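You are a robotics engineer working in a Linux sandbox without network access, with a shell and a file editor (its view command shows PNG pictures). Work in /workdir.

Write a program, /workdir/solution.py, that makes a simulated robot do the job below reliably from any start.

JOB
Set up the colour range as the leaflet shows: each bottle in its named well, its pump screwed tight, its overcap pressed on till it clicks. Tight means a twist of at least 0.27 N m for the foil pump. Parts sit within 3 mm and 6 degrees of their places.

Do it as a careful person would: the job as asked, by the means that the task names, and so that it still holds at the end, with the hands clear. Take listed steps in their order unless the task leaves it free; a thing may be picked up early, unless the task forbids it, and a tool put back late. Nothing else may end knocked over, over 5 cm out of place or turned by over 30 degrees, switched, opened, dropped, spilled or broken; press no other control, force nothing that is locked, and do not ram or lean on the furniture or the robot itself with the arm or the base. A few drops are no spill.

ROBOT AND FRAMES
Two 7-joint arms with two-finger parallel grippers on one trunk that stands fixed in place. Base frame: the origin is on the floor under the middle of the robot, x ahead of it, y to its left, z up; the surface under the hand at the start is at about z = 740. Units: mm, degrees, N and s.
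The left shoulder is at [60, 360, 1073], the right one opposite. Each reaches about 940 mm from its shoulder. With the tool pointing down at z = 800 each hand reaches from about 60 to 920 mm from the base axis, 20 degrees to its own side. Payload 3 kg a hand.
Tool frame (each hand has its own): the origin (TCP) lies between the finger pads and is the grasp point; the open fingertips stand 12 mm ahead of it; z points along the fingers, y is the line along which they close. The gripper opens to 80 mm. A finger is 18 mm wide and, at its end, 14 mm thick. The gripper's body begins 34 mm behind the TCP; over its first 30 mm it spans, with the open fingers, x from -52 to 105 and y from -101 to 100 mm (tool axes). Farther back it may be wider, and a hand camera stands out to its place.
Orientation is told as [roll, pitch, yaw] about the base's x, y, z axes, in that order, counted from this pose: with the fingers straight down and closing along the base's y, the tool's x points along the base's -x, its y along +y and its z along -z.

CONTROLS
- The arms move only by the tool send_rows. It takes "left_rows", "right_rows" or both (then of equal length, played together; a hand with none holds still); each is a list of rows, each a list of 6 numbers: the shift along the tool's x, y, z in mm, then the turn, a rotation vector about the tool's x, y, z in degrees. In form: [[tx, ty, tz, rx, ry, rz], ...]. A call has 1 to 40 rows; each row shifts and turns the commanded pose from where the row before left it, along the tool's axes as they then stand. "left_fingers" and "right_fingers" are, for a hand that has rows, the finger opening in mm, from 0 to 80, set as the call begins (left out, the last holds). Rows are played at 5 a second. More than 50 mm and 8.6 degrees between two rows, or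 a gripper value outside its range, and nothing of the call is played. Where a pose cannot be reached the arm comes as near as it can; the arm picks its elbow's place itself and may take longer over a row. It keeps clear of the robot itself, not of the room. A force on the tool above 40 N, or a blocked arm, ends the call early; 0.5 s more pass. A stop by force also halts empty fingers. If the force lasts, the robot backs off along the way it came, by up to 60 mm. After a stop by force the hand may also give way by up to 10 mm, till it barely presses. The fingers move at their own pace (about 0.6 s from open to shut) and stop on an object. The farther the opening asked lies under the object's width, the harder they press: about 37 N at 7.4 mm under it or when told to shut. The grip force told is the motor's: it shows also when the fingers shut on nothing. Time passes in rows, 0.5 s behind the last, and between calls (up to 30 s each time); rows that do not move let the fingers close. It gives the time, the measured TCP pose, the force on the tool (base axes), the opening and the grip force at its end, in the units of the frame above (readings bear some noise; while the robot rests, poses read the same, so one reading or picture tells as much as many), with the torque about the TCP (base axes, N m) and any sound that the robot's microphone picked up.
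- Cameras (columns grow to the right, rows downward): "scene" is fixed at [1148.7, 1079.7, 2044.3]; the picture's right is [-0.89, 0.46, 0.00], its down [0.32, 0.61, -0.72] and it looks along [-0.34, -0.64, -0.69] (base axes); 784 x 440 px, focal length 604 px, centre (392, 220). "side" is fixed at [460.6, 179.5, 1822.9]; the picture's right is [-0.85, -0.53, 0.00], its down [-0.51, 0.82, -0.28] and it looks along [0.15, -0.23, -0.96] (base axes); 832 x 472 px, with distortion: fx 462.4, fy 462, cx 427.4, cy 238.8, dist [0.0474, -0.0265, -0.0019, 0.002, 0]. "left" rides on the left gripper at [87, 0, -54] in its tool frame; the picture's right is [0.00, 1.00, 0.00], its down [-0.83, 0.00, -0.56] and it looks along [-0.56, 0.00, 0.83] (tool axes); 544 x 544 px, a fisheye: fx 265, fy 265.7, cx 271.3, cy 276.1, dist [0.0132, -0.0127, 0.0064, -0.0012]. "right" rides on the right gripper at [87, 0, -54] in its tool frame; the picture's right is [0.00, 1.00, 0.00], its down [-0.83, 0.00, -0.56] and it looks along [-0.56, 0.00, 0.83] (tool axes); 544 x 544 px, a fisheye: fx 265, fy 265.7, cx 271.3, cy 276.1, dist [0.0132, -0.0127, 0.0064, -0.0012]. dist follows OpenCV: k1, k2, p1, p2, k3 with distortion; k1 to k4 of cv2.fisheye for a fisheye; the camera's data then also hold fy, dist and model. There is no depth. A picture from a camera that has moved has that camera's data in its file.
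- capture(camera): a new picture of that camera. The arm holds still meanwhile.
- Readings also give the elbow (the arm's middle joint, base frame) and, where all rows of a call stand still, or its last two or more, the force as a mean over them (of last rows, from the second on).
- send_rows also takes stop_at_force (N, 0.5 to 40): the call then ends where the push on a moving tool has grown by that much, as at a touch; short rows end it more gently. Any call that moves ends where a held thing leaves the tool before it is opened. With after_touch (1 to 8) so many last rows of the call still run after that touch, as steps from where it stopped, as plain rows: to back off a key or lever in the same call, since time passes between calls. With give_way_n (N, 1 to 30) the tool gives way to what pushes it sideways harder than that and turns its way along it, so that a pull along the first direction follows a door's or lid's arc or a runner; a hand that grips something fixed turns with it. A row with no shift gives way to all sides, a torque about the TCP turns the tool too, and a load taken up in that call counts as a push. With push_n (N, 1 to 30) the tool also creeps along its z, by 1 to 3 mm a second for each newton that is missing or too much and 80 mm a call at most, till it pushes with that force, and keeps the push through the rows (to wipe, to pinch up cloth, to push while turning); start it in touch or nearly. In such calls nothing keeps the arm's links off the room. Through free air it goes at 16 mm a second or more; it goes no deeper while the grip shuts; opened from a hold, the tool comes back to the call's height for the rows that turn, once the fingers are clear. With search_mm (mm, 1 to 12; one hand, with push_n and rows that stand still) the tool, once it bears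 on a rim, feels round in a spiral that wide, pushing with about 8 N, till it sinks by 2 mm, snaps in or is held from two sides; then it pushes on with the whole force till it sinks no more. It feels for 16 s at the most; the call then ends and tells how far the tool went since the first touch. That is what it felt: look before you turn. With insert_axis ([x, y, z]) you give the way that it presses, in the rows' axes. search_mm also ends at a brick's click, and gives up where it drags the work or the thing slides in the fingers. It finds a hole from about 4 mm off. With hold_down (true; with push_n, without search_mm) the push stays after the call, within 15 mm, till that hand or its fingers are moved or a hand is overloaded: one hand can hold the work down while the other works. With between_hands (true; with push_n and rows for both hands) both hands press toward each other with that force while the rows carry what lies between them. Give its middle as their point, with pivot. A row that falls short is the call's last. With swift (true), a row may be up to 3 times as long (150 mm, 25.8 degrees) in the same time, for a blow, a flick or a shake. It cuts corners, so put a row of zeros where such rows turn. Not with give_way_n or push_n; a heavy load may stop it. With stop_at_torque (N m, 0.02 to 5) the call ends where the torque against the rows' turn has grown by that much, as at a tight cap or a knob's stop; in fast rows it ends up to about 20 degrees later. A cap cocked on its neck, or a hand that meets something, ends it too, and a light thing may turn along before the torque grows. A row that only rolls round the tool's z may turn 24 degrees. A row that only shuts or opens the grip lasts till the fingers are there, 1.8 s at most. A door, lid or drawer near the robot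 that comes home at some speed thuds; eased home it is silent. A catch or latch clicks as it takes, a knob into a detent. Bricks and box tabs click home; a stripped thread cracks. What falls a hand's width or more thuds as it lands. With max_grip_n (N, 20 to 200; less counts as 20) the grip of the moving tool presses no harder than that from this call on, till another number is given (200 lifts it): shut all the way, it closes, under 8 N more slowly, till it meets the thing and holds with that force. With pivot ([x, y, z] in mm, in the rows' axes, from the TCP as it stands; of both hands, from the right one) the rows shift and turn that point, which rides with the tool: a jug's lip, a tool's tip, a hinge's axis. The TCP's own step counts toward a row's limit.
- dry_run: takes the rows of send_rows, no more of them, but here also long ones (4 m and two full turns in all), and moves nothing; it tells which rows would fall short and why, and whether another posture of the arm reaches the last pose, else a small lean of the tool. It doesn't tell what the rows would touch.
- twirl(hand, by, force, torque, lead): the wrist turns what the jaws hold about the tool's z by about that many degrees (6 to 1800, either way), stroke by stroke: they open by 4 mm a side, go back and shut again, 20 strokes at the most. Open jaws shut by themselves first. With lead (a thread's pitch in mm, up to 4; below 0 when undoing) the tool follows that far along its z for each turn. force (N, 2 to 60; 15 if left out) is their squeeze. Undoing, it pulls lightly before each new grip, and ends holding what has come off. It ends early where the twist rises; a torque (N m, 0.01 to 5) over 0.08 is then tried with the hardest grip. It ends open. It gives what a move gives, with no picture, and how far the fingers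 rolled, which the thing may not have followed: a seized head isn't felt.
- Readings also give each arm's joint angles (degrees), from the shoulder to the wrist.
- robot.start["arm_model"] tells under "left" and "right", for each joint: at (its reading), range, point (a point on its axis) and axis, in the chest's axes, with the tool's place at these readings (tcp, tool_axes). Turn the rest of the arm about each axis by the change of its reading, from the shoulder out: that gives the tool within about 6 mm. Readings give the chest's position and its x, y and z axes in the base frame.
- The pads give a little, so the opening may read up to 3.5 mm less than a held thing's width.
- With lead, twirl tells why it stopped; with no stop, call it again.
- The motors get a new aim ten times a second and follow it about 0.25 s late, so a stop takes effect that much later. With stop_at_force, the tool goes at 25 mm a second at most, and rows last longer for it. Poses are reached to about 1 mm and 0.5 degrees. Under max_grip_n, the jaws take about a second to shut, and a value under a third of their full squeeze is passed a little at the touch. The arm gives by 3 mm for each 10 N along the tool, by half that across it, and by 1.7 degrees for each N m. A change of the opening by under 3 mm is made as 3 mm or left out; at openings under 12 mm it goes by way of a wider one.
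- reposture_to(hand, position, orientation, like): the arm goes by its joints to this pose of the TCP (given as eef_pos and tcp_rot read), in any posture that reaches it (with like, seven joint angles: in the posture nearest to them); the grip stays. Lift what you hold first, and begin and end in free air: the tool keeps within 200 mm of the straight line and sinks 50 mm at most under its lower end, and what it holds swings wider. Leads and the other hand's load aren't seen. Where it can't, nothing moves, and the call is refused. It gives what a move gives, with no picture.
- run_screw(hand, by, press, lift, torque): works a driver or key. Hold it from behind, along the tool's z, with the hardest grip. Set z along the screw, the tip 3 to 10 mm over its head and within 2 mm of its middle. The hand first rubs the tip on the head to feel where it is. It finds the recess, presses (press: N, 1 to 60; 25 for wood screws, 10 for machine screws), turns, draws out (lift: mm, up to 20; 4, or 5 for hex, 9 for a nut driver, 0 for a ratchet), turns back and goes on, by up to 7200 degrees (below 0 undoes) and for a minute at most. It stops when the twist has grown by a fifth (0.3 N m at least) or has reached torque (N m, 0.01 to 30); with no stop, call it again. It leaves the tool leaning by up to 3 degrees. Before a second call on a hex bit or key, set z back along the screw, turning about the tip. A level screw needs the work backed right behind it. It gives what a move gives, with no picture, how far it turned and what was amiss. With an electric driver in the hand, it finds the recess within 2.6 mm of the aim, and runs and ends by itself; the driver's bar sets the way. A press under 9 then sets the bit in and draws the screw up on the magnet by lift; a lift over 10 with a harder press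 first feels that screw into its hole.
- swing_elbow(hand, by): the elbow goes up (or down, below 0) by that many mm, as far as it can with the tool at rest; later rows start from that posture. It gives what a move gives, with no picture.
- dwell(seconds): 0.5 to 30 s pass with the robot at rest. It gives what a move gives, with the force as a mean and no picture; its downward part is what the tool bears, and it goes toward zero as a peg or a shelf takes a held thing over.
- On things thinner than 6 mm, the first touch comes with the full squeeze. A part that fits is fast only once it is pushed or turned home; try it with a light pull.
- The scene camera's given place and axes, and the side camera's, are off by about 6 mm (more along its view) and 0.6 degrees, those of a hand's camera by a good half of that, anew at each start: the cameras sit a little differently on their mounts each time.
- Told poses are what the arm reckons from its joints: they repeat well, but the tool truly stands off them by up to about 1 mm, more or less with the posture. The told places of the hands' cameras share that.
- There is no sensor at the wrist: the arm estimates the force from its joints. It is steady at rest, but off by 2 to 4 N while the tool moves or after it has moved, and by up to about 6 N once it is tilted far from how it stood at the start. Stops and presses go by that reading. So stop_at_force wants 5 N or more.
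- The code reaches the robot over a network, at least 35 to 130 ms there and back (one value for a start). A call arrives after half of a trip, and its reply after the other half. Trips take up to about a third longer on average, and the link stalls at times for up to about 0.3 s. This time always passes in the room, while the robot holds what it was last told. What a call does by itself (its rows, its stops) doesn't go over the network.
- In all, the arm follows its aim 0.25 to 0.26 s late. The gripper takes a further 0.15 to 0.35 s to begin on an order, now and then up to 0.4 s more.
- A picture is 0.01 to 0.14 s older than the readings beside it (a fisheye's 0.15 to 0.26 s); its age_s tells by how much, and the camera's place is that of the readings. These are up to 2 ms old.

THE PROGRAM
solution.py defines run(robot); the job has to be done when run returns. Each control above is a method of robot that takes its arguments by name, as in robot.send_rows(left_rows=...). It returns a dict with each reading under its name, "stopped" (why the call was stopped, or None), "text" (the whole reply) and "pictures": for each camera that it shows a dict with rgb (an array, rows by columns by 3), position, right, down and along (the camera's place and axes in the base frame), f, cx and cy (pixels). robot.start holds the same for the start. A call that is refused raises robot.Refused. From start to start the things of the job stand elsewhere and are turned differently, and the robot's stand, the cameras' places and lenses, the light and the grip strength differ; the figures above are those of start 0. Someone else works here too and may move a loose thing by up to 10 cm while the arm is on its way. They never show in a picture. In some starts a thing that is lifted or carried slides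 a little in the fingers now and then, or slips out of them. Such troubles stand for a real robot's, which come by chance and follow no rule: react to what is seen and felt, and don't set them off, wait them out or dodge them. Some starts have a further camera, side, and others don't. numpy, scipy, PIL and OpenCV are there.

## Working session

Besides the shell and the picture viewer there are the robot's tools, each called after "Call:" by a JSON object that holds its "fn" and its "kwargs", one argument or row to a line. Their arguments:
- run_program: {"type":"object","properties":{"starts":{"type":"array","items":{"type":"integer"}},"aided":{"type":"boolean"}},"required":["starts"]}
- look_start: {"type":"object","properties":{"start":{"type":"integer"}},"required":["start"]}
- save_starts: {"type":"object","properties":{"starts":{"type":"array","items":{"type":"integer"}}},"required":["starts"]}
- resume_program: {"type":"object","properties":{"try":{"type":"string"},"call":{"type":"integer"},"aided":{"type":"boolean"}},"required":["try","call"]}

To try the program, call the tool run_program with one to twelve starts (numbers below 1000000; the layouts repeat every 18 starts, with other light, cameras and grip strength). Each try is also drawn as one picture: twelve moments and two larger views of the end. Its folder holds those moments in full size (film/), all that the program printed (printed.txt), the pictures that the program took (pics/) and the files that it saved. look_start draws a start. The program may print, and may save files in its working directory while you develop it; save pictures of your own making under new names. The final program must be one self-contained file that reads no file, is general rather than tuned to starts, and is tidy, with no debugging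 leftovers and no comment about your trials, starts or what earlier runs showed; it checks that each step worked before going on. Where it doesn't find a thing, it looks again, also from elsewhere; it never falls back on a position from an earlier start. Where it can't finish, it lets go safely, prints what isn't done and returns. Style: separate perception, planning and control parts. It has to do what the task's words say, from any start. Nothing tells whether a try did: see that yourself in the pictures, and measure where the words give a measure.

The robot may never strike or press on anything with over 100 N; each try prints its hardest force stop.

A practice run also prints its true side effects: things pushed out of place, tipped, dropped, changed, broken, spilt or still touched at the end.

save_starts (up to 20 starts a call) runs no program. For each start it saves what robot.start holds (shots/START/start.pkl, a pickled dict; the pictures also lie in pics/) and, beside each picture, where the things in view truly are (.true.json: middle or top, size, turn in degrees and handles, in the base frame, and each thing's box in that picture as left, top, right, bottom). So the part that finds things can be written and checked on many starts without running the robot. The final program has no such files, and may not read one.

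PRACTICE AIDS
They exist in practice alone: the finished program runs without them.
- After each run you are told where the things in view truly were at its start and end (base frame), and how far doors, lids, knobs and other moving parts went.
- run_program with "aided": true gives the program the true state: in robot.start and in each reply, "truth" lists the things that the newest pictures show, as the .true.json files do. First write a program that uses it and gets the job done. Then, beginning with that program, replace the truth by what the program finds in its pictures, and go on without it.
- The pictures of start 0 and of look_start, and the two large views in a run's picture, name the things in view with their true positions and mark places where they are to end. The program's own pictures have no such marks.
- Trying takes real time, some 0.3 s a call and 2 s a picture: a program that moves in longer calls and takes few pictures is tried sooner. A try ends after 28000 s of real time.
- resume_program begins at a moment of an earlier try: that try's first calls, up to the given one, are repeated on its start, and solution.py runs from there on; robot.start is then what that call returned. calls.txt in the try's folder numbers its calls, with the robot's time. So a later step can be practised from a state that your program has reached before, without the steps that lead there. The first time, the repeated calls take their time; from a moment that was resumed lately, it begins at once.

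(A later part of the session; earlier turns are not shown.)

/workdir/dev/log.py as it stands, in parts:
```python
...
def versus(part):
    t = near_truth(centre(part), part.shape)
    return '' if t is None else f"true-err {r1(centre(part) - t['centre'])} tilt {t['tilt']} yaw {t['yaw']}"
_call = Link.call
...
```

Call:
{"fn": "run_program", "kwargs": {
  "starts": [56,58,61,63,66,69],
  "aided": true
}}

```text
start 56: the program ran to its end; ended at 2478 s after 1750 calls; force stops 1, the hardest at 41 N; side effects: range dome on the floor; picture: runs/031_start56/film.png
truly, at the start (base frame, mm): display bottle middle [811.0, 209.0, 812.0], turned 36.0 degrees; display bottle middle [828.0, 396.0, 812.0], turned 152.0 degrees; display bottle middle [560.0, 67.0, 812.0], turned -59.0 degrees; display bottle middle [713.0, 300.0, 812.0], turned 48.0 degrees; display bottle middle [560.0, 400.0, 812.0], turned 62.0 degrees; foil pump middle [637.0, -226.0, 829.0], turned -90.0 degrees; pump overcap middle [635.0, 134.0, 761.0], turned -73.0 degrees; foil pump middle [637.0, -276.0, 829.0], turned -90.0 degrees; pump overcap middle [784.0, 269.0, 761.0], turned 94.0 degrees; foil pump middle [637.0, -326.0, 829.0], turned -90.0 degrees; pump overcap middle [825.0, 125.0, 761.0], turned 131.0 degrees; foil pump middle [637.0, -376.0, 829.0], turned -90.0 degrees; pump overcap middle [620.0, 235.0, 761.0], turned -5.0 degrees; foil pump middle [637.0, -426.0, 829.0], turned -90.0 degrees; pump overcap middle [547.0, 244.0, 761.0], turned 179.0 degrees; first foil pump head middle [637.0, -226.0, 901.0], slid to -0.0 (shut 0.0, open 5.0)
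truly, at the end (base frame, mm): display bottle middle [756.0, 99.0, 820.0], turned -111.0 degrees; display bottle middle [755.0, 35.0, 820.0], turned -48.0 degrees; display bottle middle [756.0, -30.0, 820.0], turned 166.0 degrees; display bottle middle [755.0, -94.0, 820.0], turned -34.0 degrees; display bottle middle [756.0, -157.0, 820.0], turned -162.0 degrees; foil pump middle [755.0, 35.0, 831.0], turned -39.0 degrees; pump overcap middle [756.0, -157.0, 901.0], turned -71.0 degrees; foil pump middle [756.0, -30.0, 831.0], turned 14.0 degrees; pump overcap middle [755.0, -94.0, 901.0], turned 180.0 degrees; foil pump middle [755.0, -94.0, 831.0], turned -143.0 degrees; pump overcap middle [756.0, 99.0, 901.0], turned 45.0 degrees; foil pump middle [756.0, 99.0, 831.0], turned 4.0 degrees; pump overcap middle [760.0, 280.0, 764.0], turned 150.0 degrees; foil pump middle [756.0, -157.0, 831.0], turned -124.0 degrees; pump overcap middle [-5.0, 787.0, 12.0], turned -139.0 degrees
truly, parts that move: first foil pump head slides from 0 (shut) to 5 (open) mm: -0 at the start, -0 to -0 on the way, -0 at the end; third foil pump head slides from 0 (shut) to 5 (open) mm: -0 at the start, -0 to -0 on the way, -0 at the end; fifth foil pump head slides from 0 (shut) to 5 (open) mm: -0 at the start, -0 to -0 on the way, -0 at the end; second foil pump head slides from 0 (shut) to 5 (open) mm: -0 at the start, -0 to -0 on the way, -0 at the end; fourth foil pump head slides from 0 (shut) to 5 (open) mm: -0 at the start, -0 to -0 on the way, -0 at the end
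the white bottle slipped out of the left hand; trying anew
the amber bottle slipped out of the left hand; trying anew
the overcap is not where it was; trying anew
the white bottle slipped out of the left hand; trying anew
the pump slipped out of the left hand; trying anew
the pump slipped out of the right hand; trying anew
the overcap slipped out of the right hand; trying anew
the overcap does not go over the pump at the blue well, so it must be upside down; trying anew
no overcap can be brought to the white well; trying anew
no overcap can be brought to the blue well; trying anew
no overcap can be brought to the white well; trying anew
no overcap can be brought to the blue well; trying anew
no overcap can be brought to the white well; trying anew
no overcap can be brought to the blue well; trying anew
no overcap can be brought to the white well; trying anew
no overcap can be brought to the blue well; trying anew
Not done: the white well has no clicked overcap; the blue well has no clicked overcap.

start 58: the program ran to its end; ended at 3564 s after 2606 calls; force stops 0; side effects: range dome on the floor; picture: runs/031_start58/film.png
truly, at the start (base frame, mm): display bottle middle [525.0, 3.0, 812.0], turned 80.0 degrees; display bottle middle [564.0, 472.0, 758.0], turned 0.0 degrees; display bottle middle [492.0, 92.0, 812.0], turned -17.0 degrees; display bottle middle [566.0, 118.0, 812.0], turned -147.0 degrees; display bottle middle [457.0, 194.0, 812.0], turned 55.0 degrees; foil pump middle [537.0, -226.0, 829.0], turned -90.0 degrees; pump overcap middle [473.0, 283.0, 761.0], turned 167.0 degrees; foil pump middle [537.0, -276.0, 829.0], turned -90.0 degrees; pump overcap middle [654.0, 361.0, 761.0], turned -86.0 degrees; foil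 pump middle [537.0, -326.0, 829.0], turned -90.0 degrees; pump overcap middle [562.0, 54.0, 761.0], turned 102.0 degrees; foil pump middle [537.0, -376.0, 829.0], turned -90.0 degrees; pump overcap middle [606.0, 189.0, 761.0], turned 160.0 degrees; foil pump middle [537.0, -426.0, 829.0], turned -90.0 degrees; pump overcap middle [565.0, 369.0, 761.0], turned 7.0 degrees; first foil pump head middle [537.0, -226.0, 901.0], slid to -0.0 (shut 0.0, open 5.0)
truly, at the end (base frame, mm): display bottle middle [656.0, 98.0, 820.0], turned -39.0 degrees; display bottle middle [655.0, 34.0, 820.0], turned 4.0 degrees; display bottle middle [655.0, -29.0, 820.0], turned -159.0 degrees; display bottle middle [655.0, -93.0, 820.0], turned -178.0 degrees; display bottle middle [656.0, -157.0, 820.0], turned -64.0 degrees; foil pump middle [530.0, -242.0, 834.0], turned -86.0 degrees; pump overcap middle [656.0, 98.0, 901.0], turned 90.0 degrees; foil pump middle [655.0, -29.0, 831.0], turned 8.0 degrees; pump overcap middle [749.0, 291.0, 762.0], turned -4.0 degrees; foil pump middle [595.0, -179.0, 764.0], turned 23.0 degrees; pump overcap middle [562.0, 54.0, 761.0], turned 102.0 degrees; foil pump middle [656.0, -157.0, 831.0], turned 39.0 degrees; pump overcap middle [378.0, 17.0, 12.0], turned -173.0 degrees; foil pump middle [656.0, 98.0, 831.0], turned -100.0 degrees; pump overcap middle [565.0, 369.0, 761.0], turned 7.0 degrees; first foil pump head middle [540.0, -219.0, 902.0], slid to -0.0 (shut 0.0, open 5.0)
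truly, parts that move: first foil pump head slides from 0 (shut) to 5 (open) mm: -0 at the start, -0 to -0 on the way, -0 at the end; third foil pump head slides from 0 (shut) to 5 (open) mm: -0 at the start, -0 to -0 on the way, -0 at the end; fifth foil pump head slides from 0 (shut) to 5 (open) mm: -0 at the start, -0 to -0 on the way, -0 at the end; second foil pump head slides from 0 (shut) to 5 (open) mm: -0 at the start, -0 to -0 on the way, -0 at the end; fourth foil pump head slides from 0 (shut) to 5 (open) mm: -0 at the start, -0 to -0 on the way, -0 at the end
the black bottle slipped out of the left hand; trying anew
the black bottle slipped out of the left hand; trying anew
the pump slipped out of the left hand; trying anew
the pump slipped out of the right hand; trying anew
the pump slipped out of the right hand; trying anew
no pump can be brought to the white well; trying anew
no pump can be brought to the amber well; trying anew
no pump can be brought to the white well; trying anew
no pump can be brought to the amber well; trying anew
no pump can be brought to the white well; trying anew
no pump can be brought to the amber well; trying anew
no pump can be brought to the white well; trying anew
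no pump can be brought to the amber well; trying anew
the overcap slipped out of the left hand; trying anew
the overcap slipped out of the right hand; trying anew
the overcap is not where it was; trying anew
the overcap is not where it was; trying anew
the overcap is not where it was; trying anew
the overcap slipped out of the left hand; trying anew
the overcap is not where it was; trying anew
the overcap is not where it was; trying anew
Cannot go on: 'picture budget spent'
Not done: the white well has no tight pump; the blue well has no clicked overcap; the amber well has no tight pump; the clear well has no clicked overcap.

start 61: the program ran to its end; ended at 1906 s after 1361 calls; force stops 2, the hardest at 40 N; side effects: none; picture: runs/031_start61/film.png
truly, at the start (base frame, mm): display bottle middle [478.0, 131.0, 812.0], turned -11.0 degrees; display bottle middle [699.0, 346.0, 812.0], turned -84.0 degrees; display bottle middle [504.0, 276.0, 812.0], turned 12.0 degrees; display bottle middle [481.0, 68.0, 812.0], turned -154.0 degrees; display bottle middle [547.0, 397.0, 812.0], turned 66.0 degrees; foil pump middle [487.0, -226.0, 829.0], turned -90.0 degrees; pump overcap middle [425.0, 87.0, 761.0], turned 25.0 degrees; foil pump middle [487.0, -276.0, 829.0], turned -90.0 degrees; pump overcap middle [691.0, 135.0, 761.0], turned -172.0 degrees; foil pump middle [487.0, -326.0, 829.0], turned -90.0 degrees; pump overcap middle [645.0, 197.0, 761.0], turned -85.0 degrees; foil pump middle [487.0, -376.0, 829.0], turned -90.0 degrees; pump overcap middle [447.0, 9.0, 761.0], turned -64.0 degrees; foil pump middle [487.0, -426.0, 829.0], turned -90.0 degrees; pump overcap middle [474.0, -117.0, 761.0], turned 27.0 degrees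; first foil pump head middle [487.0, -226.0, 901.0], slid to -0.0 (shut 0.0, open 5.0)
truly, at the end (base frame, mm): display bottle middle [606.0, 99.0, 820.0], turned -160.0 degrees; display bottle middle [606.0, 35.0, 820.0], turned -123.0 degrees; display bottle middle [605.0, -29.0, 820.0], turned -89.0 degrees; display bottle middle [605.0, -93.0, 820.0], turned -124.0 degrees; display bottle middle [606.0, -158.0, 820.0], turned -55.0 degrees; foil pump middle [642.0, -126.0, 789.0], turned 91.0 degrees; pump overcap middle [605.0, -29.0, 901.0], turned 60.0 degrees; foil pump middle [606.0, 35.0, 831.0], turned 81.0 degrees; pump overcap middle [605.0, -93.0, 901.0], turned 95.0 degrees; foil pump middle [605.0, -29.0, 831.0], turned 35.0 degrees; pump overcap middle [606.0, 99.0, 901.0], turned -61.0 degrees; foil pump middle [606.0, 99.0, 831.0], turned -8.0 degrees; pump overcap middle [606.0, 35.0, 901.0], turned -119.0 degrees; foil pump middle [605.0, -93.0, 831.0], turned 35.0 degrees; pump overcap middle [474.0, -117.0, 761.0], turned 27.0 degrees; pump hanger middle [487.0, -326.0, 808.0], turned -90.0 degrees
truly, parts that move: first foil pump head slides from 0 (shut) to 5 (open) mm: -0 at the start, -0 to -0 on the way, -0 at the end; third foil pump head slides from 0 (shut) to 5 (open) mm: -0 at the start, -0 to -0 on the way, -0 at the end; fifth foil pump head slides from 0 (shut) to 5 (open) mm: -0 at the start, -0 to -0 on the way, -0 at the end; second foil pump head slides from 0 (shut) to 5 (open) mm: -0 at the start, -0 to -0 on the way, -0 at the end; fourth foil pump head slides from 0 (shut) to 5 (open) mm: -0 at the start, -0 to -0 on the way, -0 at the end
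the blue bottle slipped out of the right hand; trying anew
the pump slipped out of the left hand; trying anew
the pump slipped out of the right hand; trying anew
the pump slipped out of the right hand; trying anew
no pump can be brought to the clear well; trying anew
no pump can be brought to the clear well; trying anew
no pump can be brought to the clear well; trying anew
no pump can be brought to the clear well; trying anew
the overcap slipped out of the left hand; trying anew
the overcap is not where it was; trying anew
the overcap slipped out of the right hand; trying anew
the overcap slipped out of the left hand; trying anew
Not done: the clear well has no tight pump.

start 63: the program ran to its end; ended at 2457 s after 1738 calls; force stops 0; side effects: none; picture: runs/031_start63/film.png
truly, at the start (base frame, mm): display bottle middle [478.0, 291.0, 812.0], turned 105.0 degrees; display bottle middle [554.0, -74.0, 812.0], turned 94.0 degrees; display bottle middle [488.0, 190.0, 812.0], turned 27.0 degrees; display bottle middle [667.0, 239.0, 812.0], turned 47.0 degrees; display bottle middle [558.0, 161.0, 812.0], turned -59.0 degrees; foil pump middle [537.0, -326.0, 829.0], turned -90.0 degrees; pump overcap middle [716.0, 52.0, 761.0], turned 154.0 degrees; foil pump middle [537.0, -376.0, 829.0], turned -90.0 degrees; pump overcap middle [489.0, -52.0, 761.0], turned 9.0 degrees; foil pump middle [537.0, -426.0, 829.0], turned -90.0 degrees; pump overcap middle [644.0, 159.0, 761.0], turned 104.0 degrees; foil pump middle [537.0, -476.0, 829.0], turned -90.0 degrees; pump overcap middle [518.0, -203.0, 761.0], turned -167.0 degrees; foil pump middle [537.0, -526.0, 829.0], turned -90.0 degrees; pump overcap middle [532.0, 89.0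, 761.0], turned -147.0 degrees; first foil pump head middle [537.0, -326.0, 901.0], slid to -0.0 (shut 0.0, open 5.0)
truly, at the end (base frame, mm): display bottle middle [656.0, -1.0, 820.0], turned 1.0 degrees; display bottle middle [656.0, -66.0, 820.0], turned -86.0 degrees; display bottle middle [655.0, -129.0, 820.0], turned -10.0 degrees; display bottle middle [656.0, -194.0, 820.0], turned -46.0 degrees; display bottle middle [655.0, -257.0, 820.0], turned 143.0 degrees; foil pump middle [677.0, -40.0, 790.0], turned 86.0 degrees; pump overcap middle [656.0, -194.0, 901.0], turned -179.0 degrees; foil pump middle [474.0, 4.0, 764.0], turned -88.0 degrees; pump overcap middle [479.0, 22.0, 762.0], turned 98.0 degrees; foil pump middle [656.0, -194.0, 831.0], turned 13.0 degrees; pump overcap middle [656.0, -1.0, 901.0], turned 59.0 degrees; foil pump middle [655.0, -257.0, 831.0], turned 3.0 degrees; pump overcap middle [518.0, -203.0, 761.0], turned -167.0 degrees; foil pump middle [656.0, -1.0, 831.0], turned 24.0 degrees; pump overcap middle [532.0, 89.0, 761.0], turned -147.0 degrees; pump hanger middle [537.0, -426.0, 808.0], turned -90.0 degrees
truly, parts that move: first foil pump head slides from 0 (shut) to 5 (open) mm: -0 at the start, -0 to -0 on the way, -0 at the end; third foil pump head slides from 0 (shut) to 5 (open) mm: -0 at the start, -0 to -0 on the way, -0 at the end; second foil pump head slides from 0 (shut) to 5 (open) mm: -0 at the start, -0 to -0 on the way, -0 at the end; fifth foil pump head slides from 0 (shut) to 5 (open) mm: -0 at the start, -0 to -0 on the way, -0 at the end; fourth foil pump head slides from 0 (shut) to 5 (open) mm: -0 at the start, -0 to -0 on the way, -0 at the end
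the black bottle slipped out of the right hand; trying anew
the white bottle slipped out of the right hand; trying anew
the blue bottle slipped out of the right hand; trying anew
the pump slipped out of the right hand; trying anew
the pump slipped out of the right hand; trying anew
the pump slipped out of the right hand; trying anew
no pump can be brought to the white well; trying anew
no pump can be brought to the blue well; trying anew
no pump can be brought to the white well; trying anew
no pump can be brought to the blue well; trying anew
no pump can be brought to the white well; trying anew
no pump can be brought to the blue well; trying anew
no pump can be brought to the white well; trying anew
no pump can be brought to the blue well; trying anew
the overcap is not where it was; trying anew
the overcap is not where it was; trying anew
the overcap is not where it was; trying anew
the overcap is not where it was; trying anew
the overcap is not where it was; trying anew
the overcap is not where it was; trying anew
the overcap is not where it was; trying anew
Not done: the white well has no tight pump; the blue well has no tight pump; the clear well has no clicked overcap.

start 66: the program ran to its end; ended at 2637 s after 1859 calls; force stops 0; side effects: none; picture: runs/031_start66/film.png
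truly, at the start (base frame, mm): display bottle middle [484.0, 229.0, 812.0], turned 62.0 degrees; display bottle middle [748.0, 363.0, 812.0], turned -67.0 degrees; display bottle middle [512.0, 78.0, 812.0], turned 73.0 degrees; display bottle middle [475.0, 395.0, 812.0], turned 149.0 degrees; display bottle middle [551.0, 409.0, 812.0], turned -137.0 degrees; foil pump middle [537.0, -226.0, 829.0], turned -90.0 degrees; pump overcap middle [451.0, 132.0, 761.0], turned -123.0 degrees; foil pump middle [537.0, -276.0, 829.0], turned -90.0 degrees; pump overcap middle [681.0, 313.0, 761.0], turned -109.0 degrees; foil pump middle [537.0, -326.0, 829.0], turned -90.0 degrees; pump overcap middle [686.0, 356.0, 761.0], turned 74.0 degrees; foil pump middle [537.0, -376.0, 829.0], turned -90.0 degrees; pump overcap middle [502.0, -81.0, 761.0], turned 65.0 degrees; foil pump middle [537.0, -426.0, 829.0], turned -90.0 degrees; pump overcap middle [526.0, 155.0, 761.0], turned -56.0 degrees; first foil pump head middle [537.0, -226.0, 901.0], slid to -0.0 (shut 0.0, open 5.0)
truly, at the end (base frame, mm): display bottle middle [656.0, 99.0, 820.0], turned 62.0 degrees; display bottle middle [655.0, -157.0, 820.0], turned -118.0 degrees; display bottle middle [654.0, -30.0, 820.0], turned 58.0 degrees; display bottle middle [655.0, -94.0, 820.0], turned -28.0 degrees; display bottle middle [655.0, 34.0, 820.0], turned 62.0 degrees; foil pump middle [445.0, 128.0, 764.0], turned -103.0 degrees; pump overcap middle [203.0, 20.0, 57.0], turned -27.0 degrees; foil pump middle [655.0, 34.0, 831.0], turned 4.0 degrees; pump overcap middle [655.0, -94.0, 901.0], turned -137.0 degrees; foil pump middle [543.0, -185.0, 772.0], turned 96.0 degrees; pump overcap middle [686.0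, 356.0, 761.0], turned 74.0 degrees; foil pump middle [553.0, -384.0, 851.0], turned -109.0 degrees; pump overcap middle [502.0, -81.0, 761.0], turned 65.0 degrees; foil pump middle [655.0, -94.0, 831.0], turned 25.0 degrees; pump overcap middle [526.0, 155.0, 761.0], turned -56.0 degrees; fourth foil pump head middle [506.0, -358.0, 900.0], slid to -0.0 (shut 0.0, open 5.0)
truly, parts that move: first foil pump head slides from 0 (shut) to 5 (open) mm: -0 at the start, -0 to -0 on the way, -0 at the end; third foil pump head slides from 0 (shut) to 5 (open) mm: -0 at the start, -0 to -0 on the way, -0 at the end; fifth foil pump head slides from 0 (shut) to 5 (open) mm: -0 at the start, -0 to -0 on the way, -0 at the end; second foil pump head slides from 0 (shut) to 5 (open) mm: -0 at the start, -0 to -0 on the way, -0 at the end; fourth foil pump head slides from 0 (shut) to 5 (open) mm: -0 at the start, -0 to -0 on the way, -0 at the end
the black bottle slipped out of the right hand; trying anew
the white bottle slipped out of the left hand; trying anew
the amber bottle slipped out of the left hand; trying anew
the white bottle is not where it was; trying anew
the pump slipped out of the left hand; trying anew
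the pump slipped out of the right hand; trying anew
the pump slipped out of the right hand; trying anew
no pump is found for the black well; trying anew
no pump is found for the blue well; trying anew
no pump is found for the clear well; trying anew
no pump is found for the black well; trying anew
no pump is found for the blue well; trying anew
no pump is found for the clear well; trying anew
no pump is found for the black well; trying anew
no pump is found for the blue well; trying anew
no pump is found for the clear well; trying anew
no pump is found for the black well; trying anew
no pump is found for the blue well; trying anew
no pump is found for the clear well; trying anew
the overcap is not where it was; trying anew
the overcap is not where it was; trying anew
the overcap is not where it was; trying anew
the overcap is not where it was; trying anew
the overcap is not where it was; trying anew
Not done: the black well has no tight pump; the white well has no clicked overcap; the blue well has no tight pump; the clear well has no tight pump.

start 69: the program ran to its end; ended at 1999 s after 1400 calls; force stops 0; side effects: none; picture: runs/031_start69/film.png
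truly, at the start (base frame, mm): display bottle middle [577.0, 183.0, 812.0], turned -116.0 degrees; display bottle middle [806.0, 297.0, 812.0], turned 8.0 degrees; display bottle middle [618.0, 29.0, 812.0], turned -73.0 degrees; display bottle middle [633.0, 364.0, 812.0], turned 170.0 degrees; display bottle middle [530.0, 73.0, 812.0], turned 51.0 degrees; foil pump middle [587.0, -226.0, 829.0], turned -90.0 degrees; pump overcap middle [501.0, 166.0, 761.0], turned -49.0 degrees; foil pump middle [587.0, -276.0, 829.0], turned -90.0 degrees; pump overcap middle [573.0, 366.0, 761.0], turned 108.0 degrees; foil pump middle [587.0, -326.0, 829.0], turned -90.0 degrees; pump overcap middle [503.0, 264.0, 761.0], turned -89.0 degrees; foil pump middle [587.0, -376.0, 829.0], turned -90.0 degrees; pump overcap middle [516.0, -135.0, 761.0], turned -88.0 degrees; foil pump middle [587.0, -426.0, 829.0], turned -90.0 degrees; pump overcap middle [509.0, 372.0, 761.0], turned -178.0 degrees; first foil pump head middle [587.0, -226.0, 901.0], slid to -0.0 (shut 0.0, open 5.0)
truly, at the end (base frame, mm): display bottle middle [706.0, -157.0, 820.0], turned 143.0 degrees; display bottle middle [706.0, 35.0, 820.0], turned -151.0 degrees; display bottle middle [705.0, -29.0, 820.0], turned 180.0 degrees; display bottle middle [832.0, -83.0, 759.0], turned 177.0 degrees; display bottle middle [705.0, 98.0, 820.0], turned -29.0 degrees; foil pump middle [705.0, 98.0, 831.0], turned 32.0 degrees; pump overcap middle [706.0, -157.0, 901.0], turned -55.0 degrees; foil pump middle [706.0, 35.0, 831.0], turned -35.0 degrees; pump overcap middle [706.0, 35.0, 901.0], turned 89.0 degrees; foil pump middle [705.0, -29.0, 831.0], turned 44.0 degrees; pump overcap middle [705.0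, 98.0, 901.0], turned -163.0 degrees; foil pump middle [706.0, -157.0, 831.0], turned 4.0 degrees; pump overcap middle [705.0, -29.0, 901.0], turned -59.0 degrees; foil pump middle [587.0, -426.0, 829.0], turned -90.0 degrees; pump overcap middle [754.0, 244.0, 762.0], turned 119.0 degrees; fifth foil pump head middle [587.0, -426.0, 901.0], slid to -0.0 (shut 0.0, open 5.0)
truly, parts that move: first foil pump head slides from 0 (shut) to 5 (open) mm: -0 at the start, -0 to -0 on the way, -0 at the end; third foil pump head slides from 0 (shut) to 5 (open) mm: -0 at the start, -0 to -0 on the way, -0 at the end; fifth foil pump head slides from 0 (shut) to 5 (open) mm: -0 at the start, -0 to -0 on the way, -0 at the end; second foil pump head slides from 0 (shut) to 5 (open) mm: -0 at the start, -0 to -0 on the way, -0 at the end; fourth foil pump head slides from 0 (shut) to 5 (open) mm: -0 at the start, -0 to -0 on the way, -0 at the end
the black bottle slipped out of the left hand; trying anew
the white bottle slipped out of the left hand; trying anew
the amber bottle slipped out of the left hand; trying anew
the black bottle is not where it was; trying anew
the white bottle slipped out of the left hand; trying anew
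no bottle can be brought to the amber well; trying anew
no bottle can be brought to the amber well; trying anew
no bottle can be brought to the amber well; trying anew
no bottle can be brought to the amber well; trying anew
the pump slipped out of the right hand; trying anew
the pump is not where it was; trying anew
the overcap slipped out of the left hand; trying anew
the overcap slipped out of the left hand; trying anew
the overcap does not go over the pump at the black well, so it must be upside down; trying anew
the overcap slipped out of the left hand; trying anew
the overcap slipped out of the left hand; trying anew
Not done: the amber well has no bottle.
```

```bash
cd /workdir/runs; for s in 56 58 61 63 66 69; do echo == $s; grep -E "^!! (INJECT|found|UNFOUND|the .* not where)" 031_start$s/log.txt | sed -E 's/@\[[^]]*\]//; s/true-err/e/; s/; trying anew//; s/^!! //' | cut -c1-140 | awk '!seen[$0]++' | head -34; done
```

```text
== 56
INJECT bottle [71.5, 333.6, 202.2]
found bottleax[-0.81, -0.58, 0.0] local [48.0, 221.7, -6.3] e [-0.7, 0.0, -0.3] tilt 90 yaw -54.0
found overcapax[0.19, -0.98, 0.0] local [-187.0, 292.7, -13.5] e [-0.9, 0.5, 0.5] tilt 90 yaw 101.0
UNFOUND pump overcap [544.0, 243.0, 761.0] local [-210.2, 273.2, -14.0] tilt 89 yaw -178.0 [750.0, 773.0]
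INJECT bottle [-41.8, 329.7, 140.3]
found bottleax[0.0, 0.0, 1.0] local [-40.7, 330.5, 37.5] e [-0.6, -0.4, 0.5] tilt 0 yaw 48.0
found overcapax[0.01, -1.0, 0.0] local [-42.5, 150.3, 11.5] e [77.0, -13.6, 25.5] tilt 90 yaw -73.0
the overcap is not where it was
INJECT bottle [-73.4, 352.0, 160.7]
found bottleax[-0.04, 1.0, 0.0] local [-93.2, 337.4, -6.3] e [-0.1, 0.4, -0.3] tilt 90 yaw -178.0
INJECT pump [-117.6, -195.7, 200.0]
found pumpax[0.0, 0.0, 1.0] local [-118.2, -195.6, 112.0] e [-0.1, -0.6, 0.0] tilt 0 yaw -90.0
INJECT pump [-118.3, -345.3, 190.0]
found pumpax[0.0, 0.0, 1.0] local [-118.5, -345.6, 112.0] e [-0.0, -0.6, 0.0] tilt 0 yaw -90.0
found overcapax[0.0, 1.0, 0.0] local [-44.3, -150.1, 11.5] e [128.8, -99.0, 24.5] tilt 90 yaw 0.0
UNFOUND pump overcap [544.0, 243.0, 761.0] local [-210.2, 273.2, -14.0] tilt 88 yaw 180.0 [749.0, 773.0]
found overcapax[0.0, 0.0, 1.0] local [-163.1, 268.2, -11.0] e [0.2, 0.1, 0.0] tilt 180 yaw 172.0
== 58
INJECT bottle [0.7, 128.2, 86.0]
found bottleax[0.0, 0.0, 1.0] local [0.0, 128.6, 45.5] e [-0.0, 0.7, 0.5] tilt 0 yaw 95.0
INJECT bottle [-0.6, 127.6, 179.6]
found bottleax[0.0, 0.0, 1.0] local [0.7, 128.3, 45.5] e [0.7, 0.4, 0.5] tilt 0 yaw 92.0
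INJECT pump [-117.4, -195.3, 167.7]
UNFOUND foil pump [553.0, -218.0, 850.0] local [-102.5, -188.0, 75.0] tilt 47 yaw -86.0 [791.0, 910.0]
INJECT pump [-119.5, -246.6, 201.2]
found pumpax[0.0, 0.0, 1.0] local [-121.7, -246.5, 112.0] e [-0.1, -0.5, 0.0] tilt 0 yaw -90.0
INJECT pump [-79.6, -251.8, 272.9]
found pumpax[-0.42, 0.91, 0.0] local [-84.0, -96.6, -11.5] e [1.8, 0.8, -0.5] tilt 90 yaw 23.0
UNFOUND foil pump [530.0, -242.0, 834.0] local [-125.6, -212.0, 59.0] tilt 20 yaw -86.0 [766.0, 903.0]
INJECT overcap [-7.3, 347.5, 156.6]
found overcapax[0.0, 0.0, 1.0] local [0.9, 0.3, 127.0] e [0.1, -127.6, 1.0] tilt 0 yaw 90.0
UNFOUND pump overcap [684.0, 521.0, 752.0] local [29.7, 550.8, -23.0] tilt 90 yaw -10.0 [739.0, 764.0]
INJECT overcap [-69.2, 18.4, 210.8]
UNFOUND pump overcap [378.0, 17.0, 12.0] local [-277.1, 47.3, -763.0] tilt 90 yaw -173.0 [-1.0, 24.0]
found overcapax[0.18, 0.98, 0.0] local [29.3, 551.4, -23.5] e [-0.4, 0.6, -0.5] tilt 90 yaw -10.0
the overcap is not where it was
found overcapax[0.0, 0.0, 1.0] local [-4.2, 3.5, 127.0] e [-5.0, -124.3, 1.0] tilt 0 yaw 90.0
found overcapax[0.0, 0.0, 1.0] local [-2.3, 2.1, 127.0] e [-3.1, -125.7, 1.0] tilt 0 yaw 90.0
found overcapax[0.0, 0.0, 1.0] local [0.9, 0.6, 127.0] e [0.1, -127.2, 1.0] tilt 0 yaw 90.0
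INJECT overcap [67.4, 466.0, 155.9]
found overcapax[-0.06, -1.0, 0.0] local [94.9, 322.0, -13.5] e [0.5, 1.4, -0.5] tilt 90 yaw -4.0
found overcapax[0.0, 0.0, 1.0] local [2.0, -130.1, 127.0] e [1.4, -257.9, 1.0] tilt 0 yaw 90.0
== 61
INJECT bottle [-0.5, 0.8, 155.6]
found bottleax[0.0, 0.0, 1.0] local [-0.2, -0.6, 45.5] e [-0.4, -0.0, 0.5] tilt 0 yaw 12.0
INJECT pump [-118.1, -195.6, 264.1]
found pumpax[-1.0, -0.06, 0.0] local [-20.3, -97.2, 13.5] e [1.6, -1.4, -1.5] tilt 90 yaw 94.0
INJECT pump [-118.9, -346.3, 212.6]
found pumpax[0.0, 0.0, 1.0] local [-118.6, -345.9, 112.0] e [-0.0, 0.4, 0.0] tilt 0 yaw -90.0
INJECT pump [-119.1, -346.2, 190.9]
found pumpax[0.0, 0.0, 1.0] local [-118.5, -346.5, 112.0] e [0.1, -0.2, 0.0] tilt 0 yaw -90.0
INJECT overcap [37.1, 208.1, 161.2]
found overcapax[0.0, 0.0, 1.0] local [2.8, 62.8, 127.0] e [-83.6, -101.6, 141.0] tilt 90 yaw -172.0
UNFOUND pump overcap [651.0, 251.0, 762.0] local [46.8, 280.4, -13.0] tilt 90 yaw -50.0 [746.0, 777.0]
the overcap is not where it was
found overcapax[-0.77, -0.64, 0.0] local [47.2, 281.0, -13.5] e [0.4, 0.7, -0.5] tilt 90 yaw -50.0
INJECT overcap [-131.1, -5.6, 171.2]
found overcapax[-0.67, -0.74, 0.0] local [-199.8, -75.6, -13.5] e [0.2, 0.5, -0.5] tilt 90 yaw -43.0
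INJECT overcap [85.6, 164.9, 156.8]
found overcapax[1.0, 0.1, 0.0] local [77.6, 177.8, -13.5] e [0.1, 0.5, -0.5] tilt 90 yaw 96.0
== 63
INJECT bottle [-176.3, 421.6, 203.5]
found bottleax[0.0, 0.0, 1.0] local [-133.0, 371.6, 37.5] e [-0.1, 0.1, 0.5] tilt 0 yaw 95.0
INJECT bottle [-101.1, 55.2, 76.3]
found bottleax[1.0, -0.05, 0.0] local [-33.8, 88.1, 18.7] e [0.7, -0.2, -1.3] tilt 90 yaw 87.0
INJECT bottle [-1.0, 0.5, 157.6]
found bottleax[0.0, 0.0, 1.0] local [-0.8, -0.3, 45.5] e [-1.1, 0.5, 0.5] tilt 0 yaw -11.0
INJECT pump [-11.5, 11.0, 276.7]
UNFOUND foil pump [654.0, -59.0, 851.0] local [-0.6, 70.2, 76.0] tilt 1 yaw -38.0 [784.0, 917.0]
found pumpax[0.0, 0.0, 1.0] local [-0.1, 68.7, 128.5] e [0.5, -1.5, -5.5] tilt 1 yaw -38.0
INJECT pump [-5.4, 66.7, 228.3]
found pumpax[-1.0, 0.06, 0.0] local [-35.9, 87.2, 13.5] e [0.5, 0.6, -1.5] tilt 90 yaw 86.0
INJECT pump [-62.1, -173.1, 271.1]
UNFOUND foil pump [470.0, 3.0, 764.0] local [-184.4, 132.6, -11.0] tilt 90 yaw -84.0 [746.0, 782.0]
UNFOUND pump overcap [479.0, 22.0, 762.0] local [-175.4, 151.6, -13.0] tilt 90 yaw 98.0 [749.0, 774.0]
the overcap is not where it was
found overcapax[-0.99, -0.14, 0.0] local [-175.5, 151.7, -13.5] e [-0.2, 0.2, -0.5] tilt 90 yaw 98.0
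found overcapax[0.0, 0.0, 1.0] local [-2.8, 130.8, 127.0] e [-4.4, 195.6, 1.0] tilt 0 yaw -179.0
UNFOUND foil pump [470.0, 1.0, 764.0] local [-184.4, 130.6, -11.0] tilt 90 yaw -85.0 [747.0, 780.0]
found overcapax[-0.99, -0.13, 0.0] local [-175.5, 151.5, -13.5] e [-0.2, -0.0, -0.5] tilt 90 yaw 98.0
found overcapax[-0.99, -0.14, 0.0] local [-175.3, 151.6, -13.5] e [0.1, 0.1, -0.5] tilt 90 yaw 98.0
UNFOUND foil pump [471.0, 2.0, 764.0] local [-183.4, 131.6, -11.0] tilt 90 yaw -85.0 [747.0, 780.0]
found overcapax[-0.99, -0.14, 0.0] local [-175.7, 151.9, -13.5] e [-0.3, 0.3, -0.5] tilt 90 yaw 98.0
UNFOUND foil pump [473.0, 2.0, 764.0] local [-181.4, 131.6, -11.0] tilt 90 yaw -86.0 [747.0, 780.0]
found overcapax[-0.99, -0.13, 0.0] local [-175.7, 151.7, -13.5] e [-0.3, 0.2, -0.5] tilt 90 yaw 98.0
UNFOUND foil pump [474.0, 3.0, 764.0] local [-180.4, 132.6, -11.0] tilt 90 yaw -87.0 [747.0, 780.0]
== 66
INJECT bottle [-170.5, 259.2, 139.6]
found bottleax[0.0, 0.0, 1.0] local [-169.4, 259.8, 37.5] e [0.3, -0.3, 0.5] tilt 0 yaw 62.0
INJECT bottle [-1.2, 63.7, 169.1]
found bottleax[0.0, 0.0, 1.0] local [0.0, 64.0, 45.5] e [-0.5, -0.2, 0.5] tilt 0 yaw -97.0
INJECT bottle [-47.1, 300.8, 235.6]
UNFOUND display bottle [719.0, 259.0, 769.0] local [64.3, 289.3, -6.0] tilt 90 yaw 116.0 [745.0, 793.0]
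the white bottle is not where it was
found bottleax[0.9, 0.44, 0.0] local [63.7, 289.0, -6.3] e [-0.6, -0.3, -0.3] tilt 90 yaw 116.0
INJECT pump [-32.3, -26.7, 265.0]
UNFOUND foil pump [445.0, 128.0, 764.0] local [-209.6, 158.1, -11.0] tilt 90 yaw -103.0 [745.0, 783.0]
UNFOUND pump overcap [203.0, 20.0, 57.0] local [-451.5, 49.9, -718.0] tilt 89 yaw -27.0 [42.0, 73.0]
INJECT pump [-37.0, -174.4, 277.3]
UNFOUND foil pump [543.0, -185.0, 772.0] local [-111.4, -154.9, -3.0] tilt 99 yaw 96.0 [744.0, 801.0]
INJECT pump [-117.1, -346.4, 211.8]
UNFOUND foil pump [553.0, -384.0, 851.0] local [-101.2, -353.8, 76.0] tilt 47 yaw -109.0 [794.0, 908.0]
the overcap is not where it was
found pumpax[0.98, -0.22, 0.0] local [-153.2, 144.4, -11.5] e [-0.2, -1.0, -0.5] tilt 90 yaw -103.0
found overcapax[0.0, 0.0, 1.0] local [-1.2, 61.6, 127.0] e [127.3, -123.7, 141.0] tilt 90 yaw -56.0
found overcapax[1.0, 0.06, 0.0] local [-66.8, -172.8, -13.5] e [85.5, -122.0, 0.5] tilt 90 yaw 65.0
found overcapax[0.0, 0.0, 1.0] local [-0.1, 62.2, 127.0] e [-0.6, 125.9, 1.0] tilt 0 yaw -137.0
found overcapax[1.0, -0.02, 0.0] local [61.4, 91.2, -13.5] e [190.0, -94.1, 0.5] tilt 90 yaw -56.0
== 69
INJECT bottle [-0.2, 128.5, 74.1]
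found bottleax[0.0, 0.0, 1.0] local [-0.0, 127.1, 45.5] e [-0.9, 0.0, 0.5] tilt 0 yaw -117.0
INJECT bottle [88.2, 265.9, 202.8]
found bottleax[0.0, 0.0, 1.0] local [-0.1, 127.1, 45.5] e [-0.9, 0.0, 0.5] tilt 0 yaw -117.0
UNFOUND display bottle [780.0, 192.0, 812.0] local [76.1, 220.9, 37.0] tilt 0 yaw -3.0 [750.0, 875.0]
INJECT bottle [7.8, -32.8, 208.7]
found bottleax[0.0, 0.0, 1.0] local [-0.3, 127.1, 45.5] e [-1.1, 0.1, 0.5] tilt 0 yaw -117.0
UNFOUND display bottle [832.0, -83.0, 759.0] local [127.5, -54.2, -16.0] tilt 90 yaw 177.0 [734.0, 784.0]
the black bottle is not where it was
found bottleax[0.0, 0.0, 1.0] local [75.4, 220.9, 37.5] e [-0.6, 0.0, 0.5] tilt 0 yaw -3.0
found bottleax[0.03, 1.0, 0.0] local [127.3, -54.4, -16.3] e [-0.2, -0.1, -0.3] tilt 90 yaw 177.0
found bottleax[0.0, 0.0, 1.0] local [75.2, 219.9, 37.5] e [-0.8, 0.1, 0.5] tilt 0 yaw -5.0
INJECT pump [0.5, 63.4, 255.3]
found pumpax[0.0, 0.0, 1.0] local [-4.2, 63.3, 128.5] e [-6.9, -0.7, 0.5] tilt 6 yaw -75.0
UNFOUND foil pump [707.0, 35.0, 845.0] local [2.7, 64.0, 70.0] tilt 6 yaw -75.0 [778.0, 912.0]
the pump is not where it was
found pumpax[0.0, 0.0, 1.0] local [0.7, 64.4, 118.5] e [-0.0, 0.4, 0.5] tilt 0 yaw -84.0
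INJECT overcap [-131.4, 395.8, 155.0]
found overcapax[0.0, 0.0, 1.0] local [-109.7, 307.1, -11.0] e [-0.9, -0.1, 0.0] tilt 0 yaw 103.0
INJECT overcap [-198.2, 402.3, 136.0]
found overcapax[0.0, 0.0, 1.0] local [-180.8, 402.1, -11.0] e [-0.2, -0.3, 0.0] tilt 180 yaw 3.0
found overcapax[0.88, 0.48, 0.0] local [49.2, 272.4, -13.5] e [-0.9, -0.5, -0.5] tilt 90 yaw 119.0
INJECT overcap [-124.9, 257.3, 171.6]
found overcapax[-0.75, 0.67, 0.0] local [-38.2, 248.4, -13.5] e [-0.3, 0.3, -0.5] tilt 90 yaw 48.0
```

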